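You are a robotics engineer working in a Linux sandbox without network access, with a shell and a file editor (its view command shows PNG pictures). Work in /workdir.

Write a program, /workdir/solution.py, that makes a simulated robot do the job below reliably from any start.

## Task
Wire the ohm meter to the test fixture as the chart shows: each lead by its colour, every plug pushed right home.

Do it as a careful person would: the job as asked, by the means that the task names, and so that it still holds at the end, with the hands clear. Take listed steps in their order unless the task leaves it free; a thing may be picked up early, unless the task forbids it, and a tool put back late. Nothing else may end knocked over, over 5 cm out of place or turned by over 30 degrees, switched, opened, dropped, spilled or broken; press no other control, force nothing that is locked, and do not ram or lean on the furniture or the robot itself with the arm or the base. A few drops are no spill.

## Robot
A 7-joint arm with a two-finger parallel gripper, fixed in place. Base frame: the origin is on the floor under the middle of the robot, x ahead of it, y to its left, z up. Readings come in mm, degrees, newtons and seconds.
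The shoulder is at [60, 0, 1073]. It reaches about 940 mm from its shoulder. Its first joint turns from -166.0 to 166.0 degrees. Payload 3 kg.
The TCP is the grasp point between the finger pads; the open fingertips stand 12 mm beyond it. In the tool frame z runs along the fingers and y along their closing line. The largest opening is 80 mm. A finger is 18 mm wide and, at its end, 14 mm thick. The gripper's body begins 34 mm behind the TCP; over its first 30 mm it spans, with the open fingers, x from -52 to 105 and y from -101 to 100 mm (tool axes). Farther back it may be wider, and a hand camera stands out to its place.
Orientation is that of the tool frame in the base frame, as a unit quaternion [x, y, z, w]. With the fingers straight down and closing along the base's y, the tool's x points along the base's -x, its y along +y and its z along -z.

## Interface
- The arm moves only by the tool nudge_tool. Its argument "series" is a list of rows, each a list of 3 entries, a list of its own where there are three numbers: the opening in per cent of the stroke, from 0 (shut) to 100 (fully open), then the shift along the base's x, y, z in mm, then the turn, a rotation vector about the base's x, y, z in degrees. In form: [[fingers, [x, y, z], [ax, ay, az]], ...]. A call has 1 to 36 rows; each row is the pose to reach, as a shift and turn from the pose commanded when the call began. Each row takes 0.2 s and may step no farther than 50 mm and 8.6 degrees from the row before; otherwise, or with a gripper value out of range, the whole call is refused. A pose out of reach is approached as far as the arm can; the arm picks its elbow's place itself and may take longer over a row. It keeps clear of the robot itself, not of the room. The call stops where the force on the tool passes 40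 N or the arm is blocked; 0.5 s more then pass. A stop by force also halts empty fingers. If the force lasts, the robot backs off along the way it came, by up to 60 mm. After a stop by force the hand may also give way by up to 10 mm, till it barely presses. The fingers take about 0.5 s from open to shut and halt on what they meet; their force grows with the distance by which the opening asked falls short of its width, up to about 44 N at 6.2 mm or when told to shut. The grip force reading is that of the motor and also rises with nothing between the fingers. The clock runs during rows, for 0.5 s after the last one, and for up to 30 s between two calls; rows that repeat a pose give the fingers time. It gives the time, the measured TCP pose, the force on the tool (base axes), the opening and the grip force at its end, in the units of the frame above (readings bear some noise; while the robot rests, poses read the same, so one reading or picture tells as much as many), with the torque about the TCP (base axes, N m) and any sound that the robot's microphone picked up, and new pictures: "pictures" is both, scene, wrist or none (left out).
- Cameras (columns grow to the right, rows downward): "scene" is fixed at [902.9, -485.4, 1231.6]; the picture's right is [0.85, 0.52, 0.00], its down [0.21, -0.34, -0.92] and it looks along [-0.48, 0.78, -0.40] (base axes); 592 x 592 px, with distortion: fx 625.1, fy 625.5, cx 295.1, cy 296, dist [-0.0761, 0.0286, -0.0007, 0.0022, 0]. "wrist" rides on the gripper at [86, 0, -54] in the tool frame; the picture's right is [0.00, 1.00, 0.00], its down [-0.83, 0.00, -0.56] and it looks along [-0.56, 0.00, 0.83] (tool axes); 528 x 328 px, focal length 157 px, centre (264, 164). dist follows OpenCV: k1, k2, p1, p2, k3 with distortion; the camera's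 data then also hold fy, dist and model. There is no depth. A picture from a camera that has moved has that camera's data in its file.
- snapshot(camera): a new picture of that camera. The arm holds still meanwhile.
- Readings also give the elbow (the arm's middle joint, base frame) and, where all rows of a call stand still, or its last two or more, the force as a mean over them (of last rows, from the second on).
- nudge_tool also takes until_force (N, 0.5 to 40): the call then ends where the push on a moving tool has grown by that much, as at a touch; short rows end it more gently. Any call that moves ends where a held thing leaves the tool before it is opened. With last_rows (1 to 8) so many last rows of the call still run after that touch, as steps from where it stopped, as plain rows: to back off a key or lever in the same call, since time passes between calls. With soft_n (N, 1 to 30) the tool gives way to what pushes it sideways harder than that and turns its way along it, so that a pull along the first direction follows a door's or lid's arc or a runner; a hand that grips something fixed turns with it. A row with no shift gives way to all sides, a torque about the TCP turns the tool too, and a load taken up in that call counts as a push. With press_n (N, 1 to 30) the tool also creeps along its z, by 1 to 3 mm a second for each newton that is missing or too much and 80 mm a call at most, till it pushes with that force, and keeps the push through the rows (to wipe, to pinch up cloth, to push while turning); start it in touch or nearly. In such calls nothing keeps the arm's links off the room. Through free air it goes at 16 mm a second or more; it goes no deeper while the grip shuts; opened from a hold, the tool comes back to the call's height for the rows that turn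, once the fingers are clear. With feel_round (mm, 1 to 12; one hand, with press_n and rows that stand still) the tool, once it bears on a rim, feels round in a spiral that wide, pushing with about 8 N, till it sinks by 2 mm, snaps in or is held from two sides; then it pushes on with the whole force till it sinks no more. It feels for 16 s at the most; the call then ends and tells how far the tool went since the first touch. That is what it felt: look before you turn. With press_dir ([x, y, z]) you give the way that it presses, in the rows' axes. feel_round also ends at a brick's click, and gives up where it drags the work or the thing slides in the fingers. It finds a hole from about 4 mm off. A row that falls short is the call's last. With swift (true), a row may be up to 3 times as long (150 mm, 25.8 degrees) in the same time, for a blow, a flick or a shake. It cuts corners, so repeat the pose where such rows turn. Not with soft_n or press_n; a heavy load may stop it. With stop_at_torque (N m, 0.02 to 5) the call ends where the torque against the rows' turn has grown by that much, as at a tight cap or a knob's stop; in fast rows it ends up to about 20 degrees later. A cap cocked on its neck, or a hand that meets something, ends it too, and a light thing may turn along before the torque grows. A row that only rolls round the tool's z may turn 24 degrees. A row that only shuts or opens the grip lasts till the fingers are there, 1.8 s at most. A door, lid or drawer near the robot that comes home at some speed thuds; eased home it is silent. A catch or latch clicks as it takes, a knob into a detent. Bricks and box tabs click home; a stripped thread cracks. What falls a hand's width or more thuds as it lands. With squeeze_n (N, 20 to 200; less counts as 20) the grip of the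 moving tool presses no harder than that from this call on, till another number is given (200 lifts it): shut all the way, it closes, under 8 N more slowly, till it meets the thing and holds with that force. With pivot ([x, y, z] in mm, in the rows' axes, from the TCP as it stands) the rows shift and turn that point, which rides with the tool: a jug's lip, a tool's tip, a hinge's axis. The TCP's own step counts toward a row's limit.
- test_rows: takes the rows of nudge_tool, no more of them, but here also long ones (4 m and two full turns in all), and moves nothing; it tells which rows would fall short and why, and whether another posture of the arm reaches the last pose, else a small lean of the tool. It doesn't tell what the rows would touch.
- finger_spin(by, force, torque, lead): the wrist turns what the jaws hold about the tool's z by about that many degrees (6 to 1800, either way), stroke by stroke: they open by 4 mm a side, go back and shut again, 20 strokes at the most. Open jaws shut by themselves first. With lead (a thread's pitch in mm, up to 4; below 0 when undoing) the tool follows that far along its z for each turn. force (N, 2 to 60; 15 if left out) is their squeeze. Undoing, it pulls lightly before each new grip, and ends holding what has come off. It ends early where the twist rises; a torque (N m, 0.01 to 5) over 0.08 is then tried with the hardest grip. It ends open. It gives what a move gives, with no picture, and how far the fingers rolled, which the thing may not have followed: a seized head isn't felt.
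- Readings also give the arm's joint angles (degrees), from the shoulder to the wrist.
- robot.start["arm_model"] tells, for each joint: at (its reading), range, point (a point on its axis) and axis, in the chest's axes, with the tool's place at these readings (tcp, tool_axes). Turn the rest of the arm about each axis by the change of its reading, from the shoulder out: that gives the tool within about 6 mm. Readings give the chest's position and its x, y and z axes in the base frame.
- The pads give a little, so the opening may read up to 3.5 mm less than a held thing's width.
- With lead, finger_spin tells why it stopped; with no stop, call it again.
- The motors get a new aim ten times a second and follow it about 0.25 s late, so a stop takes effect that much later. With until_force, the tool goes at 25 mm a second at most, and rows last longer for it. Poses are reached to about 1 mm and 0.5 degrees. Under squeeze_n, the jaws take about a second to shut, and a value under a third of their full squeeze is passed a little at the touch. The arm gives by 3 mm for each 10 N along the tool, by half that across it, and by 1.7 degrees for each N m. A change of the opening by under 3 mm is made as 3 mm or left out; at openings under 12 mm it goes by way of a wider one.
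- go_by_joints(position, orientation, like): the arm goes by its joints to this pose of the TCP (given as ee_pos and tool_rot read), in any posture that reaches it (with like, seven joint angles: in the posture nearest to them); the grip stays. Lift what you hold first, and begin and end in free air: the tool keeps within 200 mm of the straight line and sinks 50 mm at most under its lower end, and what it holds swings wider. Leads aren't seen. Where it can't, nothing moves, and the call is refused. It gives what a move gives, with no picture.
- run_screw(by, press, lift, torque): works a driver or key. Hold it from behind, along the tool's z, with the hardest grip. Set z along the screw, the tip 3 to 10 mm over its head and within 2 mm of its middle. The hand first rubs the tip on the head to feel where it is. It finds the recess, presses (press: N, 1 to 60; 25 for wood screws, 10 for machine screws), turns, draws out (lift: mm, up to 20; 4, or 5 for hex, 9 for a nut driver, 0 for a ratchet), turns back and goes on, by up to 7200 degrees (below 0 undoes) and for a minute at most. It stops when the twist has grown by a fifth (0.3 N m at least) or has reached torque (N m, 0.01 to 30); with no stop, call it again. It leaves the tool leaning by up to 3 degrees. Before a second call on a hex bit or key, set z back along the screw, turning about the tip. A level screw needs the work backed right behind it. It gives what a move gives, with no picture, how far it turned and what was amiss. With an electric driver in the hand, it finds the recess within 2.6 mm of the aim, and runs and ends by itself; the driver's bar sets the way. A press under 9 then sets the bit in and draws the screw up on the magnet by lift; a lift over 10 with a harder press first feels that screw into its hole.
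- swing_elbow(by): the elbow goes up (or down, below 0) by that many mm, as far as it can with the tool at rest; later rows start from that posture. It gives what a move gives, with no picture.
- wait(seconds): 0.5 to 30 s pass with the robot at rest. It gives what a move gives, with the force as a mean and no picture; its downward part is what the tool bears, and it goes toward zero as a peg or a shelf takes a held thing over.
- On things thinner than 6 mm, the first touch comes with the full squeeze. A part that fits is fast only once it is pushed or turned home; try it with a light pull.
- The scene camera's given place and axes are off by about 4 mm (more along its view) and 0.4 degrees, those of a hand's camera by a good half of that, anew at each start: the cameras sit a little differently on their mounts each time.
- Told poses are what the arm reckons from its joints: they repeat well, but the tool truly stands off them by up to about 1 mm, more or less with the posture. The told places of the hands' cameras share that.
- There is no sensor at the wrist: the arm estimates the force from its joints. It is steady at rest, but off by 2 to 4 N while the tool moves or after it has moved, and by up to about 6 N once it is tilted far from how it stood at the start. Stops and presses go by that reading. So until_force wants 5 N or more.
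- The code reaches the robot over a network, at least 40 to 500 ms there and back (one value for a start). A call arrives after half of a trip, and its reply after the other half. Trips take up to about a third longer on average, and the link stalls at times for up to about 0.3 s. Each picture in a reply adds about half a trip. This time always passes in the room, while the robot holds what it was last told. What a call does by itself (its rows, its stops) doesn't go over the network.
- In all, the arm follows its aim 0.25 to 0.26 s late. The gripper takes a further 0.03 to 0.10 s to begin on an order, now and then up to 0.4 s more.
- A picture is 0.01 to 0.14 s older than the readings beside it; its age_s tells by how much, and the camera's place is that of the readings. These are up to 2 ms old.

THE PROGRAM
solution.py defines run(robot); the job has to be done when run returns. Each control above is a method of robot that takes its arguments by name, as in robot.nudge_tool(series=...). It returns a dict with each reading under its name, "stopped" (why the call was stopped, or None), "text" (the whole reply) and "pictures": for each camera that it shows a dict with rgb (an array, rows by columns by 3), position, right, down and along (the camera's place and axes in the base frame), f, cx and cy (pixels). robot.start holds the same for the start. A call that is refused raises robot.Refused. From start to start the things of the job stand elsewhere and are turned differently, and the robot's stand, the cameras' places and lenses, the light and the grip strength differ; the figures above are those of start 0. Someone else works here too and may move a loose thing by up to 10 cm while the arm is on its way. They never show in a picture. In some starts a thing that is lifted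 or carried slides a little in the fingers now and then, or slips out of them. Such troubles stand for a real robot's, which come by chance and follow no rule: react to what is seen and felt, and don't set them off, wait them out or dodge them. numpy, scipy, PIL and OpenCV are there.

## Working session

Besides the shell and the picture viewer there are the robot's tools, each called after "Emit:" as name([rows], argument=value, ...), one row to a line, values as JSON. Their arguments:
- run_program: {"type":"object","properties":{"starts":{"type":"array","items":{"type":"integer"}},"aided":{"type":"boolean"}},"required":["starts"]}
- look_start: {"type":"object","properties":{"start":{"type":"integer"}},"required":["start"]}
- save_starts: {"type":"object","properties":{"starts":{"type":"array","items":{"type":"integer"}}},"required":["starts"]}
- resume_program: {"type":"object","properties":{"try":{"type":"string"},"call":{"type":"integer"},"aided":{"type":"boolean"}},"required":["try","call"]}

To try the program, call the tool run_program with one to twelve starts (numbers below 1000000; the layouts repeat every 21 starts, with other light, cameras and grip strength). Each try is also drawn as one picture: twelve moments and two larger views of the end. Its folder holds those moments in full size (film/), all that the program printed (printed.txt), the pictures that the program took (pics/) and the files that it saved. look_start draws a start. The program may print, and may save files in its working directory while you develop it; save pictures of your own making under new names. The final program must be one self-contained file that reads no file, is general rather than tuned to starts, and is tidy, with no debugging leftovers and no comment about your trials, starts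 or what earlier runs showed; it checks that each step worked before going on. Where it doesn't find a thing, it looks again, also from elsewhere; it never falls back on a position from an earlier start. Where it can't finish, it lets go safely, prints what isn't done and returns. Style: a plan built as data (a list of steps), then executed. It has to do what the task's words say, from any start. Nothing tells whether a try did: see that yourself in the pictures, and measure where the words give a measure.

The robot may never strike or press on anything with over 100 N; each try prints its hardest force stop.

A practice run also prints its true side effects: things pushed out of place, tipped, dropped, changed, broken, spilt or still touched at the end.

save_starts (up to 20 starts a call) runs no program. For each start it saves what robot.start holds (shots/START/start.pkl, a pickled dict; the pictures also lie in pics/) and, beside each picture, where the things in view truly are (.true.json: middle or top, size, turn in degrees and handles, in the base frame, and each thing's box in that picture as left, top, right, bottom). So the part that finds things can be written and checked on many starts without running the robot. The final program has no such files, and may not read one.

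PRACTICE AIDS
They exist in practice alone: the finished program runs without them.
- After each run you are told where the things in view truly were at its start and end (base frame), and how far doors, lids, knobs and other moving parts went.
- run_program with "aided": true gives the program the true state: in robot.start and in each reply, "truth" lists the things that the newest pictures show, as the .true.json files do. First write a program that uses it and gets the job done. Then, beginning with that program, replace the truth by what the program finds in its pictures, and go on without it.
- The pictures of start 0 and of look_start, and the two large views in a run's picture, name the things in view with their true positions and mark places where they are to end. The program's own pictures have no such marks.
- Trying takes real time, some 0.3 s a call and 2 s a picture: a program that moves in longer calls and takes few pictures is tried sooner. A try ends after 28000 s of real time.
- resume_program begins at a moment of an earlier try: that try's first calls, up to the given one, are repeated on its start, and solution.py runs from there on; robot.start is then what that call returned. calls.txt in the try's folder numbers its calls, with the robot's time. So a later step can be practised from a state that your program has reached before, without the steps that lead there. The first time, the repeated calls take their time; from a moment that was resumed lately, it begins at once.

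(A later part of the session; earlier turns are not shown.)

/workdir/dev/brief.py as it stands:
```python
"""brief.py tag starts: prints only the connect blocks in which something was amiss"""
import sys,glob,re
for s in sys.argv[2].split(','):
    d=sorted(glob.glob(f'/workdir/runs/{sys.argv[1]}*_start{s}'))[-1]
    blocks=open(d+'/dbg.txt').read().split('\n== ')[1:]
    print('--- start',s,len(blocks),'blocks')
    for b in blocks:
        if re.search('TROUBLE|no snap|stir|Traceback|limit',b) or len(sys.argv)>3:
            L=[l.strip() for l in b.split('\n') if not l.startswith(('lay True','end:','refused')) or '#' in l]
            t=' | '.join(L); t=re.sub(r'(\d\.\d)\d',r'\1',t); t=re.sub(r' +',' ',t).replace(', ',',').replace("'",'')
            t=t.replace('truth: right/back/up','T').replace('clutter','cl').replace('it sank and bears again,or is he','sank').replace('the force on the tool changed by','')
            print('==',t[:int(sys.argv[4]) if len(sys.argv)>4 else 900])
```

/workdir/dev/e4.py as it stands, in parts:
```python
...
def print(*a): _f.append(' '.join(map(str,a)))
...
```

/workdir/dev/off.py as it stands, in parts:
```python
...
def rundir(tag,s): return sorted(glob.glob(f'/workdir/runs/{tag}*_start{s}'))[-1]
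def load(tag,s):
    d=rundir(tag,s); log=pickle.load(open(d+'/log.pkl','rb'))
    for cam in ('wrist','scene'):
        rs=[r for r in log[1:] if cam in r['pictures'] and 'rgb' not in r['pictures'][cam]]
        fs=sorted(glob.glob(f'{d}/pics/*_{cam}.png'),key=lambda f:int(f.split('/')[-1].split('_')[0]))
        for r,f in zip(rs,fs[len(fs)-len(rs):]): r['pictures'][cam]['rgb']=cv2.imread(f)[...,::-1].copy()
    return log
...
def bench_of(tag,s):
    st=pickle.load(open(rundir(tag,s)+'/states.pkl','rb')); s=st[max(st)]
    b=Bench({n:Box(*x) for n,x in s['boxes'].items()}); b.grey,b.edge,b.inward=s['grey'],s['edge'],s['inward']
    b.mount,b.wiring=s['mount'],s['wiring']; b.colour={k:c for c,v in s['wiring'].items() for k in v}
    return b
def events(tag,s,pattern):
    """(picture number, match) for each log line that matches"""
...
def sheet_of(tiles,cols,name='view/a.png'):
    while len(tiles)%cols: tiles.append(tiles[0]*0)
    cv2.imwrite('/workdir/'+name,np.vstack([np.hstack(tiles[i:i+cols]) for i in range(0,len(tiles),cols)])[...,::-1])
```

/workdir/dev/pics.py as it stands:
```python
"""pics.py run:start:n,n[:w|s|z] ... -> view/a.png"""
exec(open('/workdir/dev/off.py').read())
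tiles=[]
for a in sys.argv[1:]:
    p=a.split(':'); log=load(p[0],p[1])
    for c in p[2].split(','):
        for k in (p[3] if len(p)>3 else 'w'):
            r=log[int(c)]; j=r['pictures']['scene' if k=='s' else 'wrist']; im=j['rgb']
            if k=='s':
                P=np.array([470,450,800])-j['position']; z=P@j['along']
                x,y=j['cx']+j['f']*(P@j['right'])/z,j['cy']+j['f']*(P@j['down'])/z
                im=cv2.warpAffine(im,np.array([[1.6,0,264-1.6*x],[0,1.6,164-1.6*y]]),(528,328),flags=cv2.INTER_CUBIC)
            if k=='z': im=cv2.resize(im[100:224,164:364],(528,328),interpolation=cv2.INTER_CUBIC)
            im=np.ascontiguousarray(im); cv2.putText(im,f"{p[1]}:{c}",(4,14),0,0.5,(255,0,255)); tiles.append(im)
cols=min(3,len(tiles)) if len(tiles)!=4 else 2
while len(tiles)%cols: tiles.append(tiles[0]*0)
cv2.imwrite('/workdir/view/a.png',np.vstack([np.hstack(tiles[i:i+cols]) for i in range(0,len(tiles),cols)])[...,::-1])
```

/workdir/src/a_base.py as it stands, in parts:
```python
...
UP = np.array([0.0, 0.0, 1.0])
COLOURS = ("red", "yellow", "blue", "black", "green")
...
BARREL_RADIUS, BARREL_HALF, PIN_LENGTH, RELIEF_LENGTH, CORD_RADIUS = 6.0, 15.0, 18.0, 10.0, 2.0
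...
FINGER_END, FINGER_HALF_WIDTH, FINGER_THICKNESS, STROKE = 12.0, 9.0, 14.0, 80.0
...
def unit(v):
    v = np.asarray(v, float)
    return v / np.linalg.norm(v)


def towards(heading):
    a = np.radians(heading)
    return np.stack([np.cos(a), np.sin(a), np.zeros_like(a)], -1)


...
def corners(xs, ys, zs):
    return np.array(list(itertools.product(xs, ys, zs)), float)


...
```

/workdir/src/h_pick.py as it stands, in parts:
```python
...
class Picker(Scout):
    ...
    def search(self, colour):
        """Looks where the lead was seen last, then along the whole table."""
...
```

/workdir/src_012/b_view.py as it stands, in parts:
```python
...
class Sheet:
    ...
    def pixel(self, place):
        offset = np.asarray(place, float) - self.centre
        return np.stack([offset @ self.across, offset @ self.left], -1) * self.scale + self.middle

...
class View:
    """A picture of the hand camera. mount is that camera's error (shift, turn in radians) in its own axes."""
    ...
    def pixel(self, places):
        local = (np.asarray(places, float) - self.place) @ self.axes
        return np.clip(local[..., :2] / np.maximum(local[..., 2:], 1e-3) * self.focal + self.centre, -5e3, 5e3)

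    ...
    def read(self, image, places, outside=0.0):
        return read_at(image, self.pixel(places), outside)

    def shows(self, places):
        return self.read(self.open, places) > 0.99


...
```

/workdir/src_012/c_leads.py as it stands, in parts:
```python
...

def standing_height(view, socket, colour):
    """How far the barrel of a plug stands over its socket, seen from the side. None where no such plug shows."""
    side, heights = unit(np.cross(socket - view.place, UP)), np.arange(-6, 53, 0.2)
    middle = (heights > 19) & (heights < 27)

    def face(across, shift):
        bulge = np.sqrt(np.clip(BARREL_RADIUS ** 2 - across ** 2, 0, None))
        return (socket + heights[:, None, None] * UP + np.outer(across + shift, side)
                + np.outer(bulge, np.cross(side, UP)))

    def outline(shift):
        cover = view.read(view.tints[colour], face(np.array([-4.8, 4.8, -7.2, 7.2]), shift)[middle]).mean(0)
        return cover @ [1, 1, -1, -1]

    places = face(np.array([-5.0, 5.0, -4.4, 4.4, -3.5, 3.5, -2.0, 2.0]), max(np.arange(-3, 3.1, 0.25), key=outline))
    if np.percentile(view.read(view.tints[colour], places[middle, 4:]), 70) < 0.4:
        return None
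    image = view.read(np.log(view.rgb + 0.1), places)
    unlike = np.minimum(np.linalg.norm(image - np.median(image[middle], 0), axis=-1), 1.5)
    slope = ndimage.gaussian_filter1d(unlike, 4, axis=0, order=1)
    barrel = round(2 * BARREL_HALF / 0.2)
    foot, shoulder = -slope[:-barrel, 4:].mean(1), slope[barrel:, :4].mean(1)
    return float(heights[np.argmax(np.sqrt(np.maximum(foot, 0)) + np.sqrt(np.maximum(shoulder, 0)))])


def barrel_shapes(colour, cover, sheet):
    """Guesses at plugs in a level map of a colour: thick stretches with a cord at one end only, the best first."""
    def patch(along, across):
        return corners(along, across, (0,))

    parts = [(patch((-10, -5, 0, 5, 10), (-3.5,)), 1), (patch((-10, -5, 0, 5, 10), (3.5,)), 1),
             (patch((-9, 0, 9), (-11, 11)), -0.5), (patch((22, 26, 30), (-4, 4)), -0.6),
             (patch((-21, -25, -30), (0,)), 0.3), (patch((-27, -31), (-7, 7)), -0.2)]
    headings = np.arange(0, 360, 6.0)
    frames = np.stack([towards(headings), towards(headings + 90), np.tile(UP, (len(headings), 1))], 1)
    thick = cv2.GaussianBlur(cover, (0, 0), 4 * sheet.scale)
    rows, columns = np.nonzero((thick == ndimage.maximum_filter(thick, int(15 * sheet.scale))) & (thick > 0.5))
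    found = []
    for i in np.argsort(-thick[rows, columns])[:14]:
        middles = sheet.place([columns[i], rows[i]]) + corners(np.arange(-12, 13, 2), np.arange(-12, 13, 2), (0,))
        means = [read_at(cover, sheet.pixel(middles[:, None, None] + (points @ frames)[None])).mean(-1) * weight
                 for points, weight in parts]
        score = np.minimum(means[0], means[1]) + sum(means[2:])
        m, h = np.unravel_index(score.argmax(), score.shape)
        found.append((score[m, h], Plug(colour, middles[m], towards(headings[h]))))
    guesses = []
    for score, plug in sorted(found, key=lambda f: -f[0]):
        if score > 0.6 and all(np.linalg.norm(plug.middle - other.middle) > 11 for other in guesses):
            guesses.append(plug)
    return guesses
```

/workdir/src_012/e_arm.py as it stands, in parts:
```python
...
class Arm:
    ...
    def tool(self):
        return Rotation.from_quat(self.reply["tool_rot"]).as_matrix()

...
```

```bash
cd /workdir && cat > dev/t_stand3.py <<'EOF'
exec(open('/workdir/dev/off.py').read())
def shoulder(view, socket, colour):
    side, levels = unit(np.cross(socket - view.place, UP)), np.arange(0, 53, 0.2)
    middle = (levels > 8) & (levels < 27)
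    def face(across):
        bulge = np.sqrt(np.clip(BARREL_RADIUS ** 2 - np.square(across), 0, None))
        return socket + levels[:, None, None] * UP + np.outer(across, side) + np.outer(bulge, np.cross(side, UP))
    own = view.tints[colour]
    shift = side * max(np.arange(-3, 3.1, 0.25), key=lambda s: view.read(own, face([-4.8, 4.8, -7.2, 7.2])[middle] + s * side).mean(0) @ [1, 1, -1, -1])
    places = face([-A, 0.0, A]) + shift
    covered = view.read(own, places[middle, 1]) > 0.4
    if covered.mean() < 0.25:
        return None
    image = view.read(np.log(view.rgb + 0.1), places)
    unlike = np.linalg.norm(image - np.median(image[middle][covered], 0), axis=-1)
    slope = ndimage.gaussian_filter1d(unlike, 4, axis=0, order=1) / 0.2
    below=np.roll(ndimage.uniform_filter1d(unlike,10,axis=0),13,0); above=np.roll(ndimage.uniform_filter1d(unlike,10,axis=0),-13,0)
    clean = np.clip(1.3 - np.maximum(below, above[:,1:2]) / (0.35*above+0.15), 0, 1)
    notch = (np.maximum(slope, 0) * clean)[:, ::2]
    score = (np.sqrt(notch).mean(1)**2) * (levels > 27)
    return levels[score.argmax()]-30, score.max()
data=pickle.load(open('dev/stand.pkl','rb')); V=pickle.load(open('dev/stand_views.pkl','rb'))
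for A in (4.8,5.2):
  R=[]
  for s,n,sock,c,h,T in data:
    v=View.__new__(View); v.__dict__=dict(V[s,n]); v.rgb=v.rgb.astype(np.float32); v.tints={k:t.astype(np.float32) for k,t in v.tints.items()}
    e=shoulder(v,V[s][sock],c)
    if e is None:
        if T is not None: print('none',s,n,sock)
        continue
    if T is None: print('ghost',s,n,sock); continue
    R.append((s,n,T,*e))
  R=np.array(R); z=R[R[:,2]<2]
  print(A,np.percentile(z[:,3],[2,16,50,84,98]),100*np.percentile(z[:,4],[5,16,50]))
  print(' | '.join('%d:%d T%d %.1f %.2f'%tuple(r) for r in R if r[2]>2 or r[3]>0.9 or r[3]<-2.2))
  for s,n in ((2,67),(2,68),(11,76),(9,77)): print(s,n,R[(R[:,0]==s)&(R[:,1]==n)][:,3])
EOF
python3 dev/t_stand3.py
```

```text
ghost 1 75 ('meter', 4)
ghost 1 131 ('meter', 4)
none 3 39 ('meter', 3)
4.8 [-1.8 -1.2 -0.8  0.2  4.7] [ 7.2 12.5 28.7]
0:65 T0 5.8 0.05 | 0:86 T0 -2.4 0.01 | 0:93 T0 16.4 0.06 | 0:93 T0 2.6 0.19 | 0:94 T0 9.2 0.09 | 0:94 T0 -2.4 0.00 | 1:75 T0 1.4 0.11 | 1:75 T0 5.4 0.13 | 1:76 T0 1.2 0.09 | 1:76 T0 1.6 0.18 | 1:77 T0 3.2 0.12 | 1:105 T0 2.8 0.16 | 1:105 T0 4.6 0.13 | 1:131 T0 1.2 0.11 | 1:131 T0 5.6 0.14 | 2:44 T3 1.0 0.46 | 2:67 T3 2.2 0.24 | 2:68 T0 1.4 0.02 | 2:68 T3 2.8 0.28 | 2:68 T0 3.0 0.07 | 3:77 T0 2.4 0.20 | 5:90 T0 1.0 0.22 | 6:118 T0 1.2 0.16 | 6:118 T0 10.2 0.30 | 7:135 T3 1.4 0.46 | 8:48 T0 1.8 0.17 | 9:61 T0 2.0 0.06 | 10:89 T0 4.2 0.05 | 10:90 T0 1.8 0.02 | 10:129 T0 4.8 0.14 | 10:129 T0 1.0 0.10 | 11:77 T0 1.8 0.16
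2 67 [-1.2 -0.8 -0.8  2.2 -1.2]
2 68 [-1.   1.4 -1.4  2.8  3. ]
11 76 [-0.6 -0.4 -0.4 -0.4 -0.4]
9 77 [-1.8 -0.6 -1.  -0.8 -1.2]
ghost 1 75 ('meter', 4)
ghost 1 131 ('meter', 4)
none 3 39 ('meter', 3)
5.2 [-1.6 -1.2 -0.6  0.4  7.4] [ 4.4  9.8 20.6]
0:65 T0 6.2 0.06 | 0:86 T0 6.6 0.01 | 0:93 T0 1.0 0.01 | 0:93 T0 19.2 0.01 | 0:93 T0 4.0 0.06 | 0:94 T0 9.4 0.07 | 0:94 T0 5.4 0.00 | 0:94 T0 18.0 0.08 | 1:75 T0 1.4 0.12 | 1:75 T0 5.0 0.16 | 1:76 T0 1.0 0.10 | 1:76 T0 1.4 0.11 | 1:76 T0 1.6 0.15 | 1:77 T0 1.4 0.03 | 1:77 T0 1.6 0.18 | 1:80 T0 15.0 0.03 | 1:105 T0 4.4 0.15 | 1:131 T0 1.0 0.13 | 1:131 T0 5.6 0.21 | 2:44 T3 1.0 0.31 | 2:67 T3 2.4 0.14 | 2:68 T0 7.8 0.04 | 2:68 T3 2.8 0.22 | 2:68 T0 3.0 0.07 | 3:77 T0 3.0 0.14 | 5:89 T0 4.4 0.09 | 5:90 T0 1.2 0.22 | 5:91 T0 3.6 0.13 | 6:118 T0 10.6 0.18 | 7:135 T3 1.6 0.30 | 8:48 T0 -2.8 0.07 | 8:71 T0 2.2 0.18 | 8:72 T0 3.6 0.14 | 9:61 T0 2.2 0.10 | 9:76 T0 5.4 0.06 | 10:89 T0 3.8 0.03 | 10:90 T0 2.0 0.01 | 10:108 T0 1.0 0.38 | 10:129 T0 11.4 0.04 | 10:129 T0 1.6 0.10 | 11:75 T0 6.2 0.12 | 11:77 T0 2.6 0.19 | 12:113 T0 4.0 0.23 | 12:128 T0 3.0 0.05
2 67 [-1.2 -0.6 -1.   2.4 -1.4]
2 68 [-0.8  7.8 -1.6  2.8  3. ]
11 76 [-0.6  0.2 -0.4 -0.4 -0.6]
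9 77 [-1.8  0.4 -1.  -0.8 -1.4]
```

```bash
cd /workdir && python3 - <<'EOF'
p='src/c_leads.py'; s=open(p).read()
i=s.index('def standing_height'); j=s.index('def barrel_shapes(')
s=s[:i]+'''def standing_height(view, socket, colour):
    """How far a plug stands over its socket, seen from the side. None where no such plug shows.

    The barrel's foot tells unless a cord lies there, else its shoulder; with both hidden the answer is 0.
    """
    side, levels, own = unit(np.cross(socket - view.place, UP)), np.arange(-6, 53, 0.2), view.tints[colour]
    middle = (levels > 8) & (levels < 27)

    def face(*across):
        bulge = np.sqrt(np.clip(BARREL_RADIUS ** 2 - np.square(across), 0, None))
        return socket + levels[:, None, None] * UP + np.outer(across, side) + np.outer(bulge, np.cross(side, UP))

    shift = max(np.outer(np.arange(-3, 3.1, 0.25), side),
                key=lambda s: view.read(own, face(-4.8, 4.8, -7.2, 7.2)[middle] + s).mean(0) @ [1, 1, -1, -1])
    places = face(-4.8, 4.8, 0, -3, 3) + shift
    painted = view.read(own, places[middle]).mean(1) > 0.4
    if painted.mean() < 0.3:
        return None
    image = view.read(np.log(view.rgb + 0.1), places)
    unlike = np.linalg.norm(image - np.median(image[middle][painted], 0), axis=-1)
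    slope = ndimage.gaussian_filter1d(unlike, 4, axis=0, order=1) / 0.2
    foot = levels[np.argmin(slope[:, 2:].mean(1) * (levels < 19))]
    others = np.maximum.reduce([view.tints[c] for c in COLOURS if c != colour])
    in_front = view.read(others, places[(levels > foot - 3) & (levels < foot)]).mean()
    beside = view.read(own, face(-9, 9)[(levels > foot + 1) & (levels < foot + 3.5)] + shift).mean(0).max()
    if max(in_front, beside) < 0.2:
        return float(foot)
    below, above = (np.roll(ndimage.uniform_filter1d(unlike, 10, axis=0), step, 0) for step in (13, -13))
    notched = np.clip(1.3 - np.maximum(below, above[:, 2:3]) / (0.35 * above + 0.15), 0, 1)
    shoulder = np.sqrt(np.maximum(slope, 0) * notched)[:, :2].mean(1) * (levels > 27)
    return float(levels[shoulder.argmax()] - 2 * BARREL_HALF + 0.5) if shoulder.max() > 0.47 else 0.0


'''+s[j:]
open(p,'w').write(s)
EOF
cat > dev/t_stand3.py <<'EOF'
exec(open('/workdir/dev/off.py').read())
data=pickle.load(open('dev/stand.pkl','rb')); V=pickle.load(open('dev/stand_views.pkl','rb'))
R=[]
for s,n,sock,c,h,T in data:
    v=View.__new__(View); v.__dict__=dict(V[s,n]); v.rgb=v.rgb.astype(np.float32); v.tints={k:t.astype(np.float32) for k,t in v.tints.items()}
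    e=standing_height(v,V[s][sock],c)
    if e is None:
        if T is not None: print('none',s,n,sock)
        continue
    if T is None: print('ghost',s,n,sock); continue
    R.append((s,n,T,e,sock[1]+5*(sock[0]=='fixture')))
R=np.array(R); z=R[R[:,2]<2]
print(np.percentile(z[:,3],[2,16,50,84,98]),(z[:,3]==0).mean())
print(' | '.join('%d:%d T%d %.1f s%d'%tuple(r) for r in R if r[2]>2 or r[3]>1.0 or r[3]<-2.2))
EOF
python3 dev/t_stand3.py
```

```text
none 3 39 ('meter', 3)
[-1.  -0.6  0.   0.6  1. ] 0.07570977917981073
1:24 T0 1.0 s7 | 1:78 T0 1.2 s6 | 1:78 T0 1.2 s5 | 1:79 T0 1.0 s5 | 1:80 T0 1.0 s6 | 1:80 T0 1.0 s5 | 2:44 T3 1.5 s9 | 2:67 T3 2.7 s9 | 2:68 T3 3.3 s9 | 6:117 T0 1.0 s9 | 6:118 T0 1.0 s4 | 7:135 T3 1.9 s5 | 9:30 T0 1.0 s6 | 9:35 T0 1.0 s7 | 9:66 T0 1.2 s8 | 11:76 T0 1.0 s6 | 11:76 T0 1.0 s5 | 11:77 T0 1.0 s6 | 11:77 T0 1.0 s5 | 11:77 T0 1.0 s7 | 11:78 T0 1.0 s9
```

```bash
cd /workdir && for s in 0 1 2 3 5 6 7 8 9 10 11 12; do grep -B3 'sits badly' runs/013_start$s/dbg.txt | grep -v '^--' | tr '\n' ' ' | sed 's/TROUBLE the \([a-z]*\) plug sits badly in the fingers[ #0-9]*/\1\n/g' | sed -E "s/clutter/cl/g; s/(\.[0-9])[0-9]/\1/g; s/ +/ /g; s/, /,/g; s/^ ?/$s: /; s/close [^#]*moved [0-9.]* //; s/width/w/g; s/found[^#]*//" | cut -c1-170; done
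```

```text
0: sweep True [-0.2,-4.1,2.2] enter high -3.6 #44 slide -6.7 T(ax-2 tilt13) black
1: spot [-36.,-24.,0.] 0 11.5 take (40.0,0.0,0.0) cl 0.0 high 1.2 w 10.9 #45 slide None T(ax-21 tilt-4) yellow
2: spot [0.,0.,0.] -75 30.0 take (40.0,0.0,0.0) cl 0.0 high 0.6 w 10.7 #12 slide 12.1 T(ax12 tilt0) green
5: spot [ 24.,-60.,0.] 60 42.2 take (40.0,0.0,0.0) cl 0.0 high 0.6 w 11.0 #12 slide 8.7 T(ax8 tilt0) red
5: spot [0.,0.,0.] 75 31.5 take (40.0,0.0,0.0) cl 0.0 high 0.4 w 10.7 #20 slide 12.3 T(ax11 tilt0) red
5: spot [0.,0.,0.] 60 24.0 take (40.0,0.0,0.0) cl 0.0 high 0.5 w 10.7 #23 slide 13.5 T(ax12 tilt-2) red
5: spot [0.,0.,0.] 60 24.0 take (40.0,0.0,0.0) cl 0.0 high 2.4 w 10.7 #26 slide 11.7 T(ax11 tilt-1) red
5: H f0 5.8 T-0 [443 t=776] nudge_tool pop [ 0.2,4.7,-0.1] #64 slide 6.1 T(ax7 tilt1) yellow
6: [245 t=448] nudge_tool thud [3. ,0.5,1.8] take (40.0,0,0) cl 0.0 high 1.3 w 11.0 #40 slide 11.7 T(ax12 tilt-1) black
7: [51 t=68] nudge_tool stopped in row 3: the force on the tool passed its limit at 40 N (the readings are from after the stop); the c [-0.4,0.2,1.7] take (40.0,0.0,0.0) 
7: spot [-12.,-12.,0.] -30 43.1 take (40.0,0.0,0.0) cl 0.0 high 0.7 w 10.7 #15 slide 8.7 T(ax9 tilt0) green
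7: spot [ 24.,-24.,0.] 60 32.2 take (40.0,0.0,0.0) cl 0.0 high 0.5 w 10.7 #42 slide 9.7 T(ax10 tilt0) red
7: spot [0.,0.,0.] 45 18.0 take (40.0,0.0,0.0) cl 0.0 high 1.4 w 10.7 #45 slide 10.5 T(ax11 tilt-1) red
7: spot [ 0.,-12.,0.] 45 22.4 take (40.0,0.0,0.0) cl 0.0 high 1.3 w 10.7 #48 slide 10.9 T(ax11 tilt0) red
7: spot [0.,0.,0.] 45 19.3 take (40.0,0.0,0.0) cl 0.0 high 1.3 w 10.4 #85 slide 10.7 T(ax12 tilt0) red
8: spot [ 12.,-24.,0.] 75 37.5 take (40.0,0.0,0.0) cl 0.0 high 1.1 w 10.3 #12 slide 12.9 T(ax13 tilt0) red
8: [84 t=119] nudge_tool stopped in row 3: the force on the tool passed its limit at 40 N (the readings are from after the stop); the c [ 1. ,2.7,-2.2] take (40.0,0.0,0.0
8: spot [0.,0.,0.] 45 18.0 take (40.0,0.0,0.0) cl 0.0 high 1.0 w 10.7 #18 slide 11.7 T(ax11 tilt0) red
9: spot [ 0.,-12.,0.] 45 22.1 take (40.0,0.0,0.0) cl 0.0 high 1.3 w 10.4 #21 slide 12.3 T(ax12 tilt-1) red
10: spot [-36.,-36.,0.] -15 13.5 take (40.0,0.0,0.0) cl 0.0 high 0.6 w 10.9 #55 slide None T(ax-16 tilt0) yellow
10: spot [-24.,-12.,0.] -15 9.6 take (40.0,0.0,0.0) cl 0.0 high 0.0 w 10.9 #58 slide None T(ax-13 tilt0) yellow
10: spot [-36.,0.,0.] -15 9.6 take (40.0,0.0,0.0) cl 0.0 high 0.1 w 10.9 #71 slide None T(ax-12 tilt0) yellow
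10: spot [-36.,-36.,0.] -15 13.7 take (40.0,0.0,0.0) cl 0.0 high 0.9 w 10.9 #78 slide None T(ax-17 tilt-1) yellow
10: spot [-36.,-24.,0.] -15 11.5 take (40.0,0.0,0.0) cl 0.0 high 0.9 w 11.2 #85 slide None T(ax-16 tilt0) yellow
10: spot [-36.,-24.,0.] -15 11.7 take (40.0,0.0,0.0) cl 0.0 high 0.7 w 10.9 #88 slide None T(ax-18 tilt0) yellow
10: spot [-48.,-60.,0.] -75 52.8 take (40.0,0.0,0.0) cl 0.0 high 0.3 w 10.9 #93 slide 8.5 T(ax9 tilt-1) yellow
10: spot [-36.,-24.,0.] -15 12.1 take (40.0,0.0,0.0) cl 0.0 high 0.5 w 10.6 #96 slide None T(ax-14 tilt0) yellow
10: spot [-12.,-48.,0.] 15 12.4 take (40.0,0.0,0.0) cl 0.0 high 0.0 w 11.2 #99 slide None T(ax-11 tilt0) yellow
10: spot [-36.,-24.,0.] -15 11.3 take (40.0,0.0,0.0) cl 0.0 high 0.1 w 10.9 #111 slide None T(ax-15 tilt0) yellow
10: spot [ 0.,-36.,0.] 0 9.5 take (40.0,0.0,0.0) cl 0.0 high 0.2 w 10.9 #114 slide None T(ax-9 tilt0) yellow
10: spot [-12.,-12.,0.] 0 7.7 take (40.0,0.0,0.0) cl 0.0 high 0.1 w 10.6 #117 slide None T(ax-15 tilt-1) yellow
11: [53 t=81] nudge_tool stopped in row 3: the force on the tool passed its limit at 40 N (the readings are from after the stop); the c [ 0.2,-0.9,4.3] take (40.0,0.0,0.0
11: spot [0.,0.,0.] 45 18.0 take (40.0,0.0,0.0) cl 0.0 high 0.7 w 10.5 #15 slide 12.7 T(ax12 tilt0) red
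11: spot [0.,0.,0.] 45 18.0 take (40.0,0.0,0.0) cl 0.0 high 1.0 w 10.8 #18 slide 10.1 T(ax10 tilt0) red
11: spot [-72.,-60.,0.] -30 23.5 take (40.0,0.0,0.0) cl 0.0 high 0.9 w 10.8 #69 slide 9.7 T(ax10 tilt0) red
```

```bash
cd /workdir && grep -B2 'passed its limit' runs/013_start{0,7,8,10,11}/dbg.txt | cut -d/ -f2- | sed -E 's/\(the readings.*the c//; s/013_start//; s/\/dbg.txt//; s/the force on the tool passed its limit at//' | grep -v '^--' | cut -c1-130; sed -n '50,53p' runs/013_start7/calls.txt | cut -c1-420; python3 dev/brief.py 013 7 | tail -n 14 | cut -c1-520
```

```text
0-found [('u-11 d113 e121 h-15', 0.1)] [((40.0, -7, 0), 15)] #46
0-close u-13 d114 e120 h-15 0.09 moved 2.38
0:   [297 t=457] nudge_tool stopped in row 9:  40 N   [-0.7, 0.8, 0.9]
7-take (0, 0, -12) clutter 0.00 high 1.69 width 10.70
7-spot [-24., 12.,  0.] -45 40.82
7:   [51 t=68] nudge_tool stopped in row 3:  40 N   [-0.4, 0.2, 1.7]
7-TROUBLE the yellow plug slipped out of the fingers
7-   [1090 t=1758] nudge_tool  pop [  2.8, 15.2,-22.6]
7:   [1095 t=1767] go_by_joints  40 N ommanded pose is n  [ 3.5,-1.7,-0.8] #149
8-take (0, 0, 12) clutter 0.00 high 1.45 width 10.30
8-spot [  0.,-24.,  0.] 30 21.59
8:   [84 t=119] nudge_tool stopped in row 3:  40 N   [ 1. , 2.7,-2.2]
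10-found [('u-34 d83 e150 h147', 0.03), ('u33 d98 e146 h-130', 0.03)] [((0, 0, 0), 44), ((0, 0, 0), 44)] #98
10-close u-33 d83 e151 h144 0.04 moved 1.75
10:   [695 t=1170] nudge_tool stopped in row 9:  40 N   [ 0.4, 0. ,-1.1]
11-take (0, 0, 12) clutter 0.07 high 0.94 width 10.80
11-spot [0.,0.,0.] 75 30.11
11:   [53 t=81] nudge_tool stopped in row 3:  40 N   [ 0.2,-0.9, 4.3]
50 66.3 s nudge_tool
51 67.8 s nudge_tool
52 68.9 s nudge_tool
53 70.9 s nudge_tool
== blue 523 #70 | found [(u446 d244 e135 h153,0.0),(u411 d204 e153 h153,0.0)] [((40.0,0,0),2),((40.0,0,0),2)] #71 | close u410 d204 e151 h153 0.0 moved 2.1 | take (40.0,0,0) cl 4.1 high 0.0 width 10.7 #72 | slide -0.5 T(ax0 tilt0) | carry (fixture,3) 12 wound 0.0 #73 | slide -1.5 T(ax-1 tilt1) | enter -0.3 [ -2.9,2.9,-11.4] it sank and | push 4.7 4.2 no snap #74 | slide -1.9 T(ax-1 tilt-0) | sweep False [0.3,0.3,2. ] | enter -0.7 [-5.7,-1.7,-2. ] | TROUBLE the blue plugs pin did not find the socket
== blue 569 #75 | found [(u453 d247 e140 h-129,0.0)] [((40.0,0,0),10)] #76 | close u452 d246 e141 h-132 0.0 moved 1.1 | take (40.0,0,0) cl 11.6 high 1.1 width 10.7 #77 | slide 0.3 T(ax1 tilt-8) | carry (fixture,3) 12 wound 0.0 #78 | slide 0.1 T(ax0 tilt10) | enter 0.8 [ 2.8,5.4,-6.5] | TROUBLE the blue plugs pin did not find the socket
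== blue 600 #79 | found [(u368 d190 e118 h155,0.0),(u456 d251 e140 h-129,0.0)] [((40.0,0,0),2),((40.0,0,0),2)] #80 | close u455 d249 e141 h-129 0.0 moved 1.9 | take (40.0,0,0) cl 0.2 high 0.4 width 10.7 #81 | slide 0.1 T(ax0 tilt0) | carry (fixture,3) 12 wound 0.0 #82 | slide -0.7 T(ax-0 tilt3) | enter -0.2 [-4.6,2.3,-4.3] | TROUBLE the blue plugs pin did not find the socket
== red 630 #83 | found [(u-33 d71 e163 h-82,0.0),(u-51 d112 e122 h-99,0.0)] [((0,0,12),51),((40.0,7,0),8)] #84 | close u-36 d69 e165 h-82 0.0 moved 3.9 | take (0,0,12) cl 0.0 high 0.4 width 10.4 | spot [0.,0.,0.] 45 19.3 | take (40.0,0.0,0.0) cl 0.0 high 1.3 width 10.4 #85 | slide 10.7 T(ax12 tilt0) | TROUBLE the red plug sits badly in the fingers
== red 662 #86 | found [(u-22 d117 e117 h-67,0.0),(u-27 d61 e173 h-52,0.0)] [((40.0,0,0),3),((40.0,14,0),11)] #87 | close u-31 d60 e174 h-52 0.0 moved 4.2 | take (40.0,14,0) cl 0.2 high 0.5 width 11.1 #88 | slide 0.7 T(ax2 tilt0) | carry (fixture,1) 0 wound 0.0 #89 | slide 0.1 T(ax0 tilt2) | enter -0.2 [ 5.6,3.3,-2.8] | TROUBLE the red plugs pin did not find the socket
== red 697 #90 | found [(u28 d149 e90 h-155,0.0)] [((40.0,0,0),4)] #91 | close u27 d147 e92 h-156 0.0 moved 1.6 | take (40.0,0,0) cl 1.3 high 0.5 width 10.4 #92 | slide -0.3 T(ax0 tilt-3) | carry (fixture,1) 0 wound 0.0 #93 | slide -0.9 T(ax-1 tilt3) | enter 0.6 [ 7.2,0.9,-3.8] | TROUBLE the red plugs pin did not find the socket
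== red 727 #94 #95 #96 #97 | cord u-49 d78 e156 h83 (0,0,-7) 84.0 lumps 2 hanging 91.8 width 3.0 #98 | found [(u32 d142 e98 h-161,0.0),(u-1 d96 e138 h-95,0.0)] [((40.0,0,0),3),((0,0,12),73)] #99 | close u32 d141 e99 h-161 0.0 moved 1.0 | take (40.0,0,0) cl 3.5 high 0.2 width 11.1 #100 | slide 0.3 T(ax-0 tilt-1) | carry (fixture,1) 0 wound 0.0 #101 | slide -6.5 T(ax-1 tilt2) | enter high -5.7 #102 | slide -0.7 T(ax-1 tilt2) | sweep False [-0.2,0.4,1.8] | enter 0.0 [ 1.8,5.2,-3.6] | TROUBLE the red plugs pin did not 
== yellow 869 #113 #114 #115 #116 #117 | TROUBLE no free yellow plug is to be seen
== yellow 888 #118 #119 #120 | TROUBLE the yellow cord cant be taken anywhere
== yellow 899 #121 #122 #123 #124 #125 | TROUBLE no free yellow plug is to be seen
== yellow 917 #126 #127 #128 | TROUBLE the yellow cord cant be taken anywhere
== yellow 928 #129 #130 #131 | found [(u105 d140 e106 h-153,0.0)] [((0,36,0),86)] #132 | close u104 d137 e108 h-159 0.0 moved 2.5 | take (0,36,0) cl 43.8 high 0.1 width 10.7 | spot [-12.,-36.,0.] 0 12.2 | take (40.0,0.0,0.0) cl 0.0 high 1.0 width 11.1 #133 | slide -4.3 T(ax-4 tilt-1) | carry (fixture,0) 0 wound 27.5 #134 | slide -1.9 T(ax-5 tilt1) | enter 2.9 [ -2.3,0. ,-16.2] it sank and | push -2.0 10.8 no snap #135 | H f0 6.8 T3 #136 | slide 4.9 T(ax5 tilt2) | sweep False [ 0.4,-0.5,2. ] | enter 0.2 [ -0.9,-2. ,
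== yellow 987 #138 | found [(u27 d166 e72 h175,0.0)] [((40.0,0,0),2)] #139 | close u27 d166 e72 h175 0.0 moved 0.3 | take (40.0,0,0) cl 9.5 high 0.7 width 10.7 #140 | slide 0.5 T(ax1 tilt0) | carry (meter,1) 12 wound 0.0 | lay True #141 | slide 0.1 T(ax-0 tilt15) | enter 1.5 [-3.8,-3.5,-5.2] | TROUBLE the yellow plugs pin did not find the socket
== yellow 1026 #142 | found [(u34 d197 e42 h39,0.0)] [((0,0,0),112)] #143 | close u31 d198 e40 h39 0.0 moved 3.9 | take (0,0,16) cl 66.8 high 0.6 width 10.0 | spot [ 36.,-12.,0.] -15 15.1 #144 | close u61 d186 e58 h37 0.0 moved 3.5 #145 | close u61 d187 e56 h36 0.0 moved 1.4 | take (0,0,16) cl 141.3 high 1.5 width 9.2 | spot [ 36.,-12.,0.] -15 12.7 #146 | close u91 d166 e78 h53 0.0 moved 5.6 #147 | close u92 d168 e76 h53 0.0 moved 2.7 | take (0,0,16) cl 148.0 high 0.9 width 10.4 | spot [36.,60.,0.] -15 18.6 | take 
```

```bash
cd /workdir && cat > dev/t_enter.py <<'EOF'
exec(open('/workdir/dev/off.py').read())
import re
tag=sys.argv[1]
for s in sys.argv[2].split(','):
    out={'m':[],'f':[]}; sock=None
    for l in open(rundir(tag,s)+'/dbg.txt'):
        if m:=re.match(r"carry \('(\w)\w+', (\d)\) (\S+)",l): sock=m[1]; k=m[2]
        if m:=re.search(r'tilt(-?\d+)',l): tilt=int(m[1])
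        if m:=re.match(r'enter (\S+) \[(.*)\]',l):
            e=np.array(eval(m[2])); ok=e[2]<-6 and np.hypot(*e[:2])<5
            out[sock].append(('%s:t%d(%.0f,%.0f)'%(k,tilt,*e[:2]) if ok else '%s:t%d FAIL'%(k,tilt)).replace('-0','0'))
    print(s,'M',' '.join(out['m']),' F',' '.join(out['f']))
EOF
python3 dev/t_enter.py 013 0,1,2,3,5,6,7,8,9,10,11,12
```

```text
0 M 4:t1(-1,0) 3:t1(-2,0) 1:t1(-1,0) 2:t1(-1,0) 0:t1(-1,0)  F 2:t1(-1,0) 4:t6(-1,-2) 4:t6(-1,0) 4:t3(-1,1) 4:t1(-1,0) 0:t1(-1,0) 3:t1(-2,0) 3:t1(-1,0) 1:t1(-1,-1)
1 M 0:t2(-2,0) 4:t2(-1,0) 1:t1(-2,-1) 1:t0(-1,0) 1:t2(-1,0) 3:t1(-2,-1) 2:t1(-1,0)  F 1:t0(-1,1) 2:t1(-1,0) 0:t5 FAIL 0:t7 FAIL 0:t3(-2,2) 4:t1(-1,0) 3:t1(-2,1)
2 M 4:t1(-1,0) 0:t1(-1,0) 3:t1(0,0) 1:t1(-1,-1) 2:t1(-1,1)  F 2:t0(0,0) 1:t1(-1,0) 4:t1(0,0) 0:t1(-1,0) 3:t1(-1,1)
3 M 0:t1(-2,0) 4:t6 FAIL 4:t1(-1,0) 3:t1(-1,0) 3:t0(-1,0) 1:t1(-1,0) 2:t7 FAIL 2:t2(-2,1)  F 1:t1(-1,0) 2:t2(-1,0) 4:t1(-1,0) 0:t2 FAIL 0:t1(-1,0) 0:t2(-1,0) 3:t2(-1,0)
5 M 0:t3(-2,0) 4:t1(-2,0) 3:t3(-2,-1) 2:t1(-4,-2) 1:t1(-2,0)  F 1:t1(-4,-2) 2:t1(-3,0) 4:t2(-2,-1) 0:t0(-2,-1) 3:t1(-2,0) 0:t1(-2,-1)
6 M 0:t-1(-3,0) 3:t3(-1,2) 1:t5 FAIL 1:t0(-1,0) 2:t2(-1,1) 4:t2(0,0)  F 1:t2(-2,0) 4:t7 FAIL 0:t1(0,0) 3:t1(-1,0) 2:t0(-1,0) 4:t1(0,0)
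7 M 4:t0(-1,0) 3:t1(-3,0) 0:t1(-2,1) 1:t15 FAIL  F 2:t3 FAIL 2:t1(-1,0) 4:t12 FAIL 4:t5(-1,0) 4:t2(-2,0) 4:t1(-2,1) 3:t1(-3,3) 3:t0 FAIL 3:t10 FAIL 3:t3 FAIL 1:t2 FAIL 1:t3 FAIL 1:t2 FAIL 1:t1(-2,0) 0:t1(-2,0) 0:t2(-1,-2)
8 M 4:t0(0,0) 3:t1(0,-1) 2:t0(0,0) 1:t1(0,0) 0:t0(0,0)  F 2:t0(0,-1) 4:t1(0,-1) 3:t1(0,0) 0:t0(0,0) 1:t3(-1,-1)
9 M 0:t2(-1,0) 4:t1(0,0) 3:t1(-1,0) 1:t1(-1,-1) 2:t5 FAIL 2:t4(-1,0)  F 1:t2(-1,0) 2:t1(-1,0) 4:t1(0,0) 0:t1(0,-1) 3:t1(0,0)
10 M 0:t1(0,0) 4:t2(-1,0) 3:t1(-1,0) 2:t1(-1,0) 1:t0(-1,0)  F 1:t1(-1,0) 2:t1(0,0) 4:t0(-1,0) 4:t0(-1,0) 4:t-1(-1,0) 4:t0(-1,0) 0:t13 FAIL 3:t0(-1,0) 0:t12 FAIL 0:t1(-1,0)
11 M 4:t1(0,0) 3:t0(-1,0) 1:t3(-1,0) 2:t0(-1,-1) 0:t1(-1,0)  F 2:t1(0,0) 4:t1(-1,0) 0:t0(0,0) 3:t1(0,1) 1:t0(-1,0)
12 M 4:t2(1,0) 1:t1(2,0) 3:t1(1,0) 2:t1(2,0) 0:t2(2,-1)  F 2:t1(2,-2) 0:t3(2,0) 4:t4(2,-2) 3:t0(2,-1)
```

View /workdir/runs/013_start7/film.png

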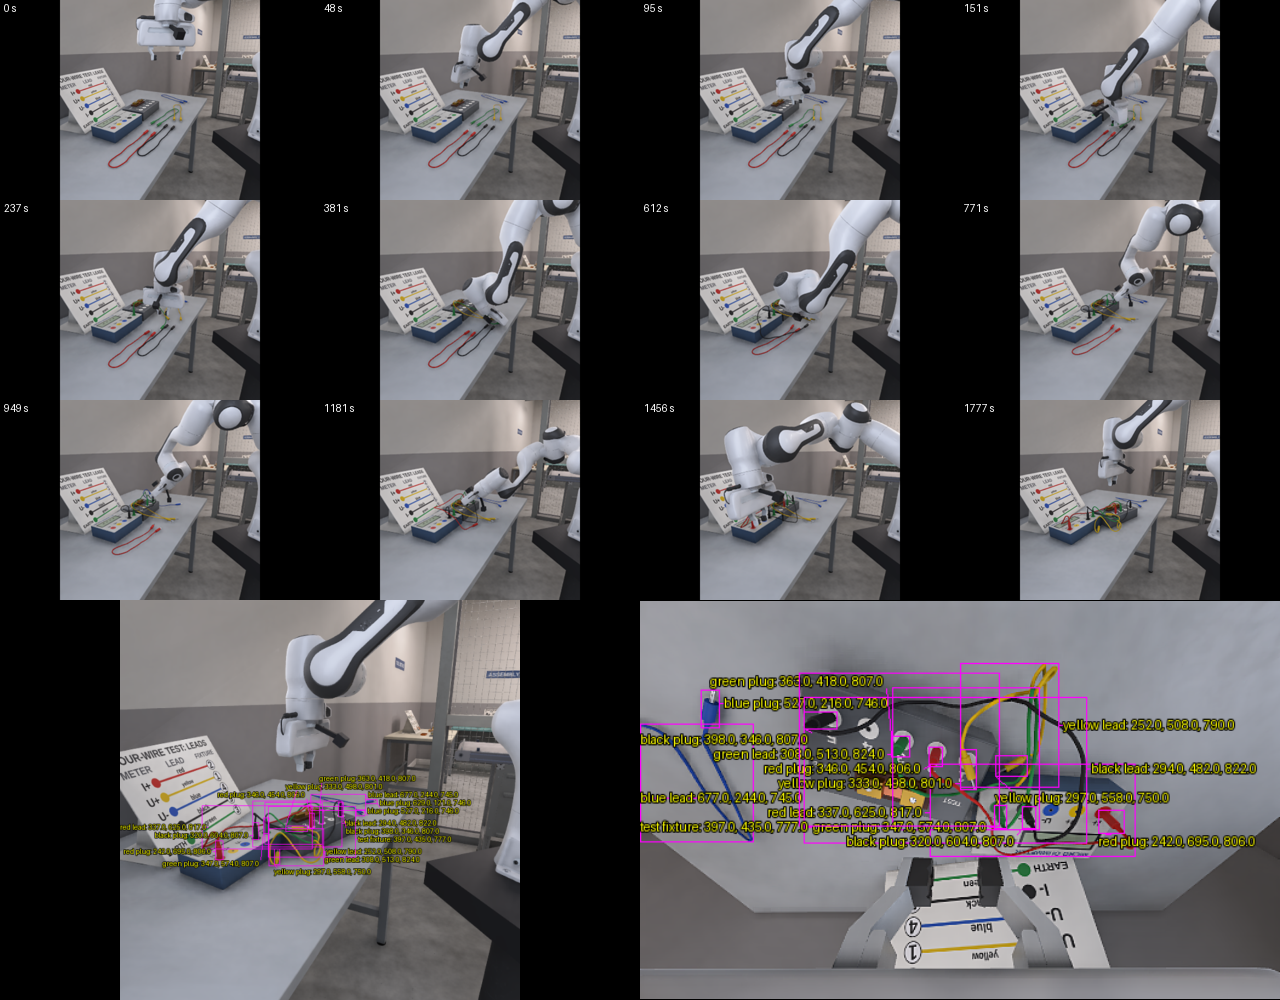

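```bash
cd /workdir && cat > dev/t_boxes.py <<'EOF'
exec(open('/workdir/dev/off.py').read())
tag=sys.argv[1]
for s in sys.argv[2].split(','):
    log=pickle.load(open(rundir(tag,s)+'/log.pkl','rb')); out=[]; last={}
    for i,r in enumerate(log):
        for t in r.get('truth',[]):
            if 'plug' in t['name'] or 'lead' in t['name']: continue
            c=(*t['centre'][:2],t.get('turn',t.get('yaw',0)))
            if t['name'] not in last or abs(np.array(c)-last[t['name']]).max()>1.1: out.append('#%d %s %d,%d,%d'%(i,t['name'].split()[-1][:3],*c)); last[t['name']]=c
    print(s,' | '.join(out))
EOF
python3 dev/t_boxes.py 013 0,1,2,3,5,6,7,8,9,10,11,12; head -7 runs/013_start7/dbg.txt | cut -c1-120; python3 -c "
import pickle; l=pickle.load(open('runs/013_start7/log.pkl','rb')); print([t for t in l[1]['truth'] if 'fix' in t['name']])"
```

```text
0 #0 fix 627,360,-57 | #2 met 438,544,-45
1 #0 fix 555,398,-46 | #2 met 403,580,-45
2 #0 met 368,686,-45 | #1 fix 556,524,-36
3 #1 fix 586,480,-52 | #2 met 403,651,-45
5 #0 fix 487,529,-50 | #2 met 297,686,-45
6 #1 fix 649,543,-55 | #6 met 474,721,-45
7 #0 met 332,651,-45 | #4 fix 510,490,-43 | #148 fix 504,485,-38 | #149 fix 397,435,-64
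8 #0 met 403,651,-45 | #1 fix 605,506,-42
9 #1 met 403,580,-45 | #4 fix 584,399,-60
10 #0 fix 591,563,-45 | #2 met 403,721,-45
11 #1 fix 636,395,-37 | #2 met 438,544,-45
12 #0 fix 580,530,-50 | #2 met 403,721,-45
#1 #2
survey meter [5] [307. ,622.1,798. ] -45.05 #3
survey meter [5] [306.4,621.6,796.3] -45.05 #4
survey fixture [5] [484.8,460. ,796.5] -42.67 #5
survey fixture [5] [484.9,459.9,796.2] -42.68
mount [ 0. ,-1.2, 1.5] [0.5,0.7,0.5] #6 #7 #8 #9
chart [[64, 83, 68, 61, 51], [86, 58, 63, 54, 52], [65, 49, 65, 86, 62], [53, 52, 64, 49, 82], [67, 65, 77, 59, 65]]
[]
```

```bash
cd /workdir && cat > dev/t_sym.py <<'EOF'
exec(open('/workdir/dev/off.py').read())
def fingers_middle(views):
    view=views[0]
    image = np.mean([np.log(v.rgb.mean(-1) + 0.1) for v in views], 0)
    slope = cv2.Sobel(image, cv2.CV_32F, 1, 0)
    ys, zs = np.arange(-22, 22.1, 0.25), np.arange(-4, 10.1, 1.0)
    def mirrored(shift):
        places = view.tcp + corners((FINGER_HALF_WIDTH,), ys + shift, zs) @ view.tool.T
        a = view.read(slope, places).reshape(len(ys), -1)
        return -(a * a[::-1]).sum()/ (a*a).sum()
    shifts=np.arange(-6, 6.01, 0.1); sc=[mirrored(s) for s in shifts]
    return shifts[np.argmax(sc)],max(sc)
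E={0:-1.1,1:-1.4,2:-.6,3:-1.2,5:-2.4,6:-.8,7:-1.8,8:-.2,9:-.5,10:-.7,11:-.5,12:1.8}
for s in E:
    log=load('013',s); b=bench_of('013',s)
    vs=[View(r,b.mount) for r in log[1:6]]
    print(s,E[s],'%.1f %.2f'%fingers_middle(vs),np.array([fingers_middle([v])[0] for v in vs]),b.mount[:3])
print(log[12]['truth'][1])
EOF
python3 dev/t_sym.py
cat > dev/t_tilt.py <<'EOF'
exec(open('/workdir/dev/off.py').read())
tiles=[]
for s in [0,1,3,6,7,9,10]:
    log=load('013',s); b=bench_of('013',s)
    for n,m in events('013',s,r'slide \S+ T\(ax(\S+) tilt(-\d+)'):
        if int(m[2])>-4 or abs(int(m[1]))>5: continue
        r=log[n]; tcp=np.array(r['ee_pos'])
        def near(r): return min([t for t in r['truth'] if 'plug' in t['name']],key=lambda t:np.linalg.norm(np.array(t['centre'])[:2]-tcp[:2]))
        t0,t1=near(log[n-1]),near(r); v=View(log[n-1],b.mount); x,y=v.pixel(np.array(t0['centre'],float)+UP)
        im=cv2.warpAffine(log[n-1]['pictures']['wrist']['rgb'],np.array([[1.7,0,95-1.7*x],[0,1.7,130-1.7*y]]),(190,220),flags=cv2.INTER_CUBIC)
        cv2.putText(im,f"{s}:{n} z{t0['centre'][2]:.0f} {t0['tilt']:.0f}>{t1['tilt']:.0f}",(0,214),0,0.45,(255,0,255)); tiles.append(im)
sheet_of(tiles,7)
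EOF
python3 dev/t_tilt.py
```

```text
0 -1.1 -1.6 0.83 [-1.6 -1.4 -1.4 -1.6 -1.6] [-0.  -1.4 -3.3]
1 -1.4 -1.1 0.90 [-1.  -0.7 -2.2 -1.1 -0.7] [ 0.   0.7 -1.1]
2 -0.6 -0.9 0.95 [-0.8 -0.5 -0.7 -0.6 -0.6] [ 0.  -0.2 -0.6]
3 -1.2 -1.4 0.92 [-1.4 -1.4 -1.4 -1.2 -1.3] [-0.   0.4  1.9]
5 -2.4 -2.2 0.88 [-2.2 -2.1 -1.9 -1.8 -2. ] [ 0.  -0.4  2.5]
6 -0.8 -1.5 0.91 [-1.5 -1.7 -1.6 -1.6 -1.8] [ 0.  -2.5  2.4]
7 -1.8 -1.9 0.86 [-1.9 -1.8 -1.4 -1.6 -1.6] [ 0.  -1.2  1.5]
8 -0.2 -0.0 0.94 [ 0.1 -0.6 -0.4 -0.4 -0.3] [-0.1  0.2 -1.9]
9 -0.5 -0.5 0.95 [-0.5 -0.7 -0.2 -0.3 -0.6] [ 0.1  0.  -1.4]
10 -0.7 -0.7 0.95 [-0.7 -0.7 -0.8 -1.  -1. ] [-0.   0.4 -0.2]
11 -0.5 -0.5 0.94 [-0.5 -0.7 -1.  -0.9 -0.5] [0.  0.3 3.4]
12 1.8 2.4 0.88 [2.4 2.4 2.3 2.8 2.1] [0.  0.5 1. ]
{'name': 'red plug', 'centre': [334.0, 615.0, 746.0], 'size': [12.0, 12.0, 58.0], 'yaw': -157.0, 'tilt': 90, 'foot_top_z': [740.0, 752.0]}
```

View /workdir/view/a.png

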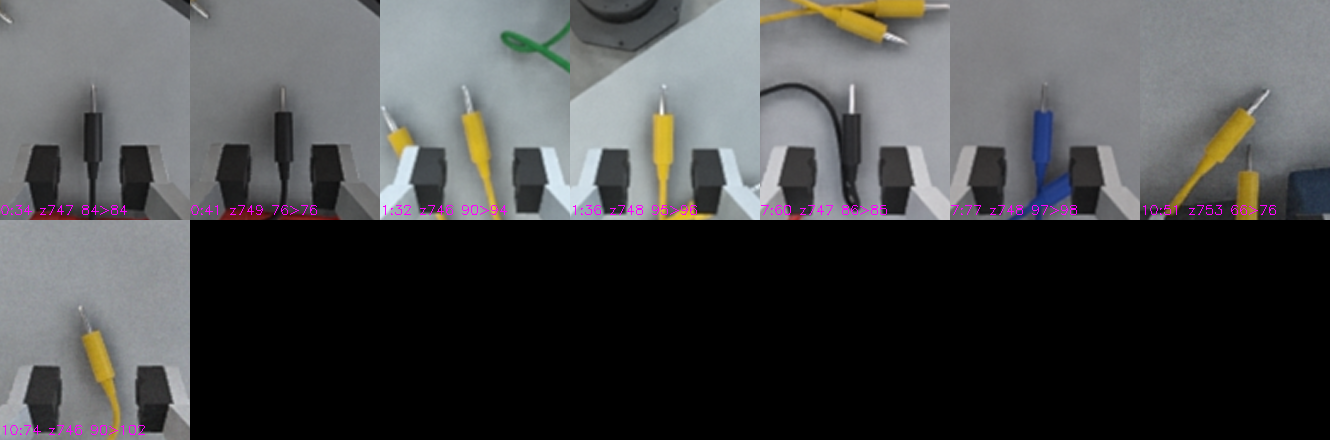

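```bash
cd /workdir && cat > dev/track.py <<'EOF'
"""track.py tag start colour: true places (u, front, z over table) of a lead's plugs whenever they changed"""
exec(open('/workdir/dev/off.py').read())
tag,s,c=sys.argv[1:4]; b=bench_of(tag,s); log=pickle.load(open(rundir(tag,s)+'/log.pkl','rb')); seen=[]; out=[]
for i,r in enumerate(log):
    P=[np.array(t['centre'],float) for t in r.get('truth',[]) if t['name']==c+' plug']
    new=[p for p in P if all(np.linalg.norm(p-q)>15 for q in seen)]
    if new: out.append('#%d '%i+' '.join('(%d,%d,%d)'%((p-b.middle)@towards(b.heading-90),-(p-b.middle)@towards(b.heading),p[2]-740) for p in new)); seen+=new
print(' '.join(out))
EOF
python3 dev/track.py 013 1 green; grep '^== ' runs/013_start1/dbg.txt | head -16 | cut -d' ' -f2,4 | tr '\n' ';'; python3 dev/pics.py 013:1:7,30,43,57,81,82
```

```text
#0 (27,137,6) (47,100,6) #22 (30,191,71) #23 (118,11,124) #24 (117,11,66) #28 (-36,-10,123) #29 (-38,-10,66) #49 (-19,-66,61) (1,-90,75) #52 (-2,-104,57) #54 (6,-104,27)
red #10;red #15;green #20;green #25;yellow #30;yellow #34;yellow #38;yellow #43;yellow #46;black #55;black #60;blue #65;blue #70;check #75;check #78;green #81;
```

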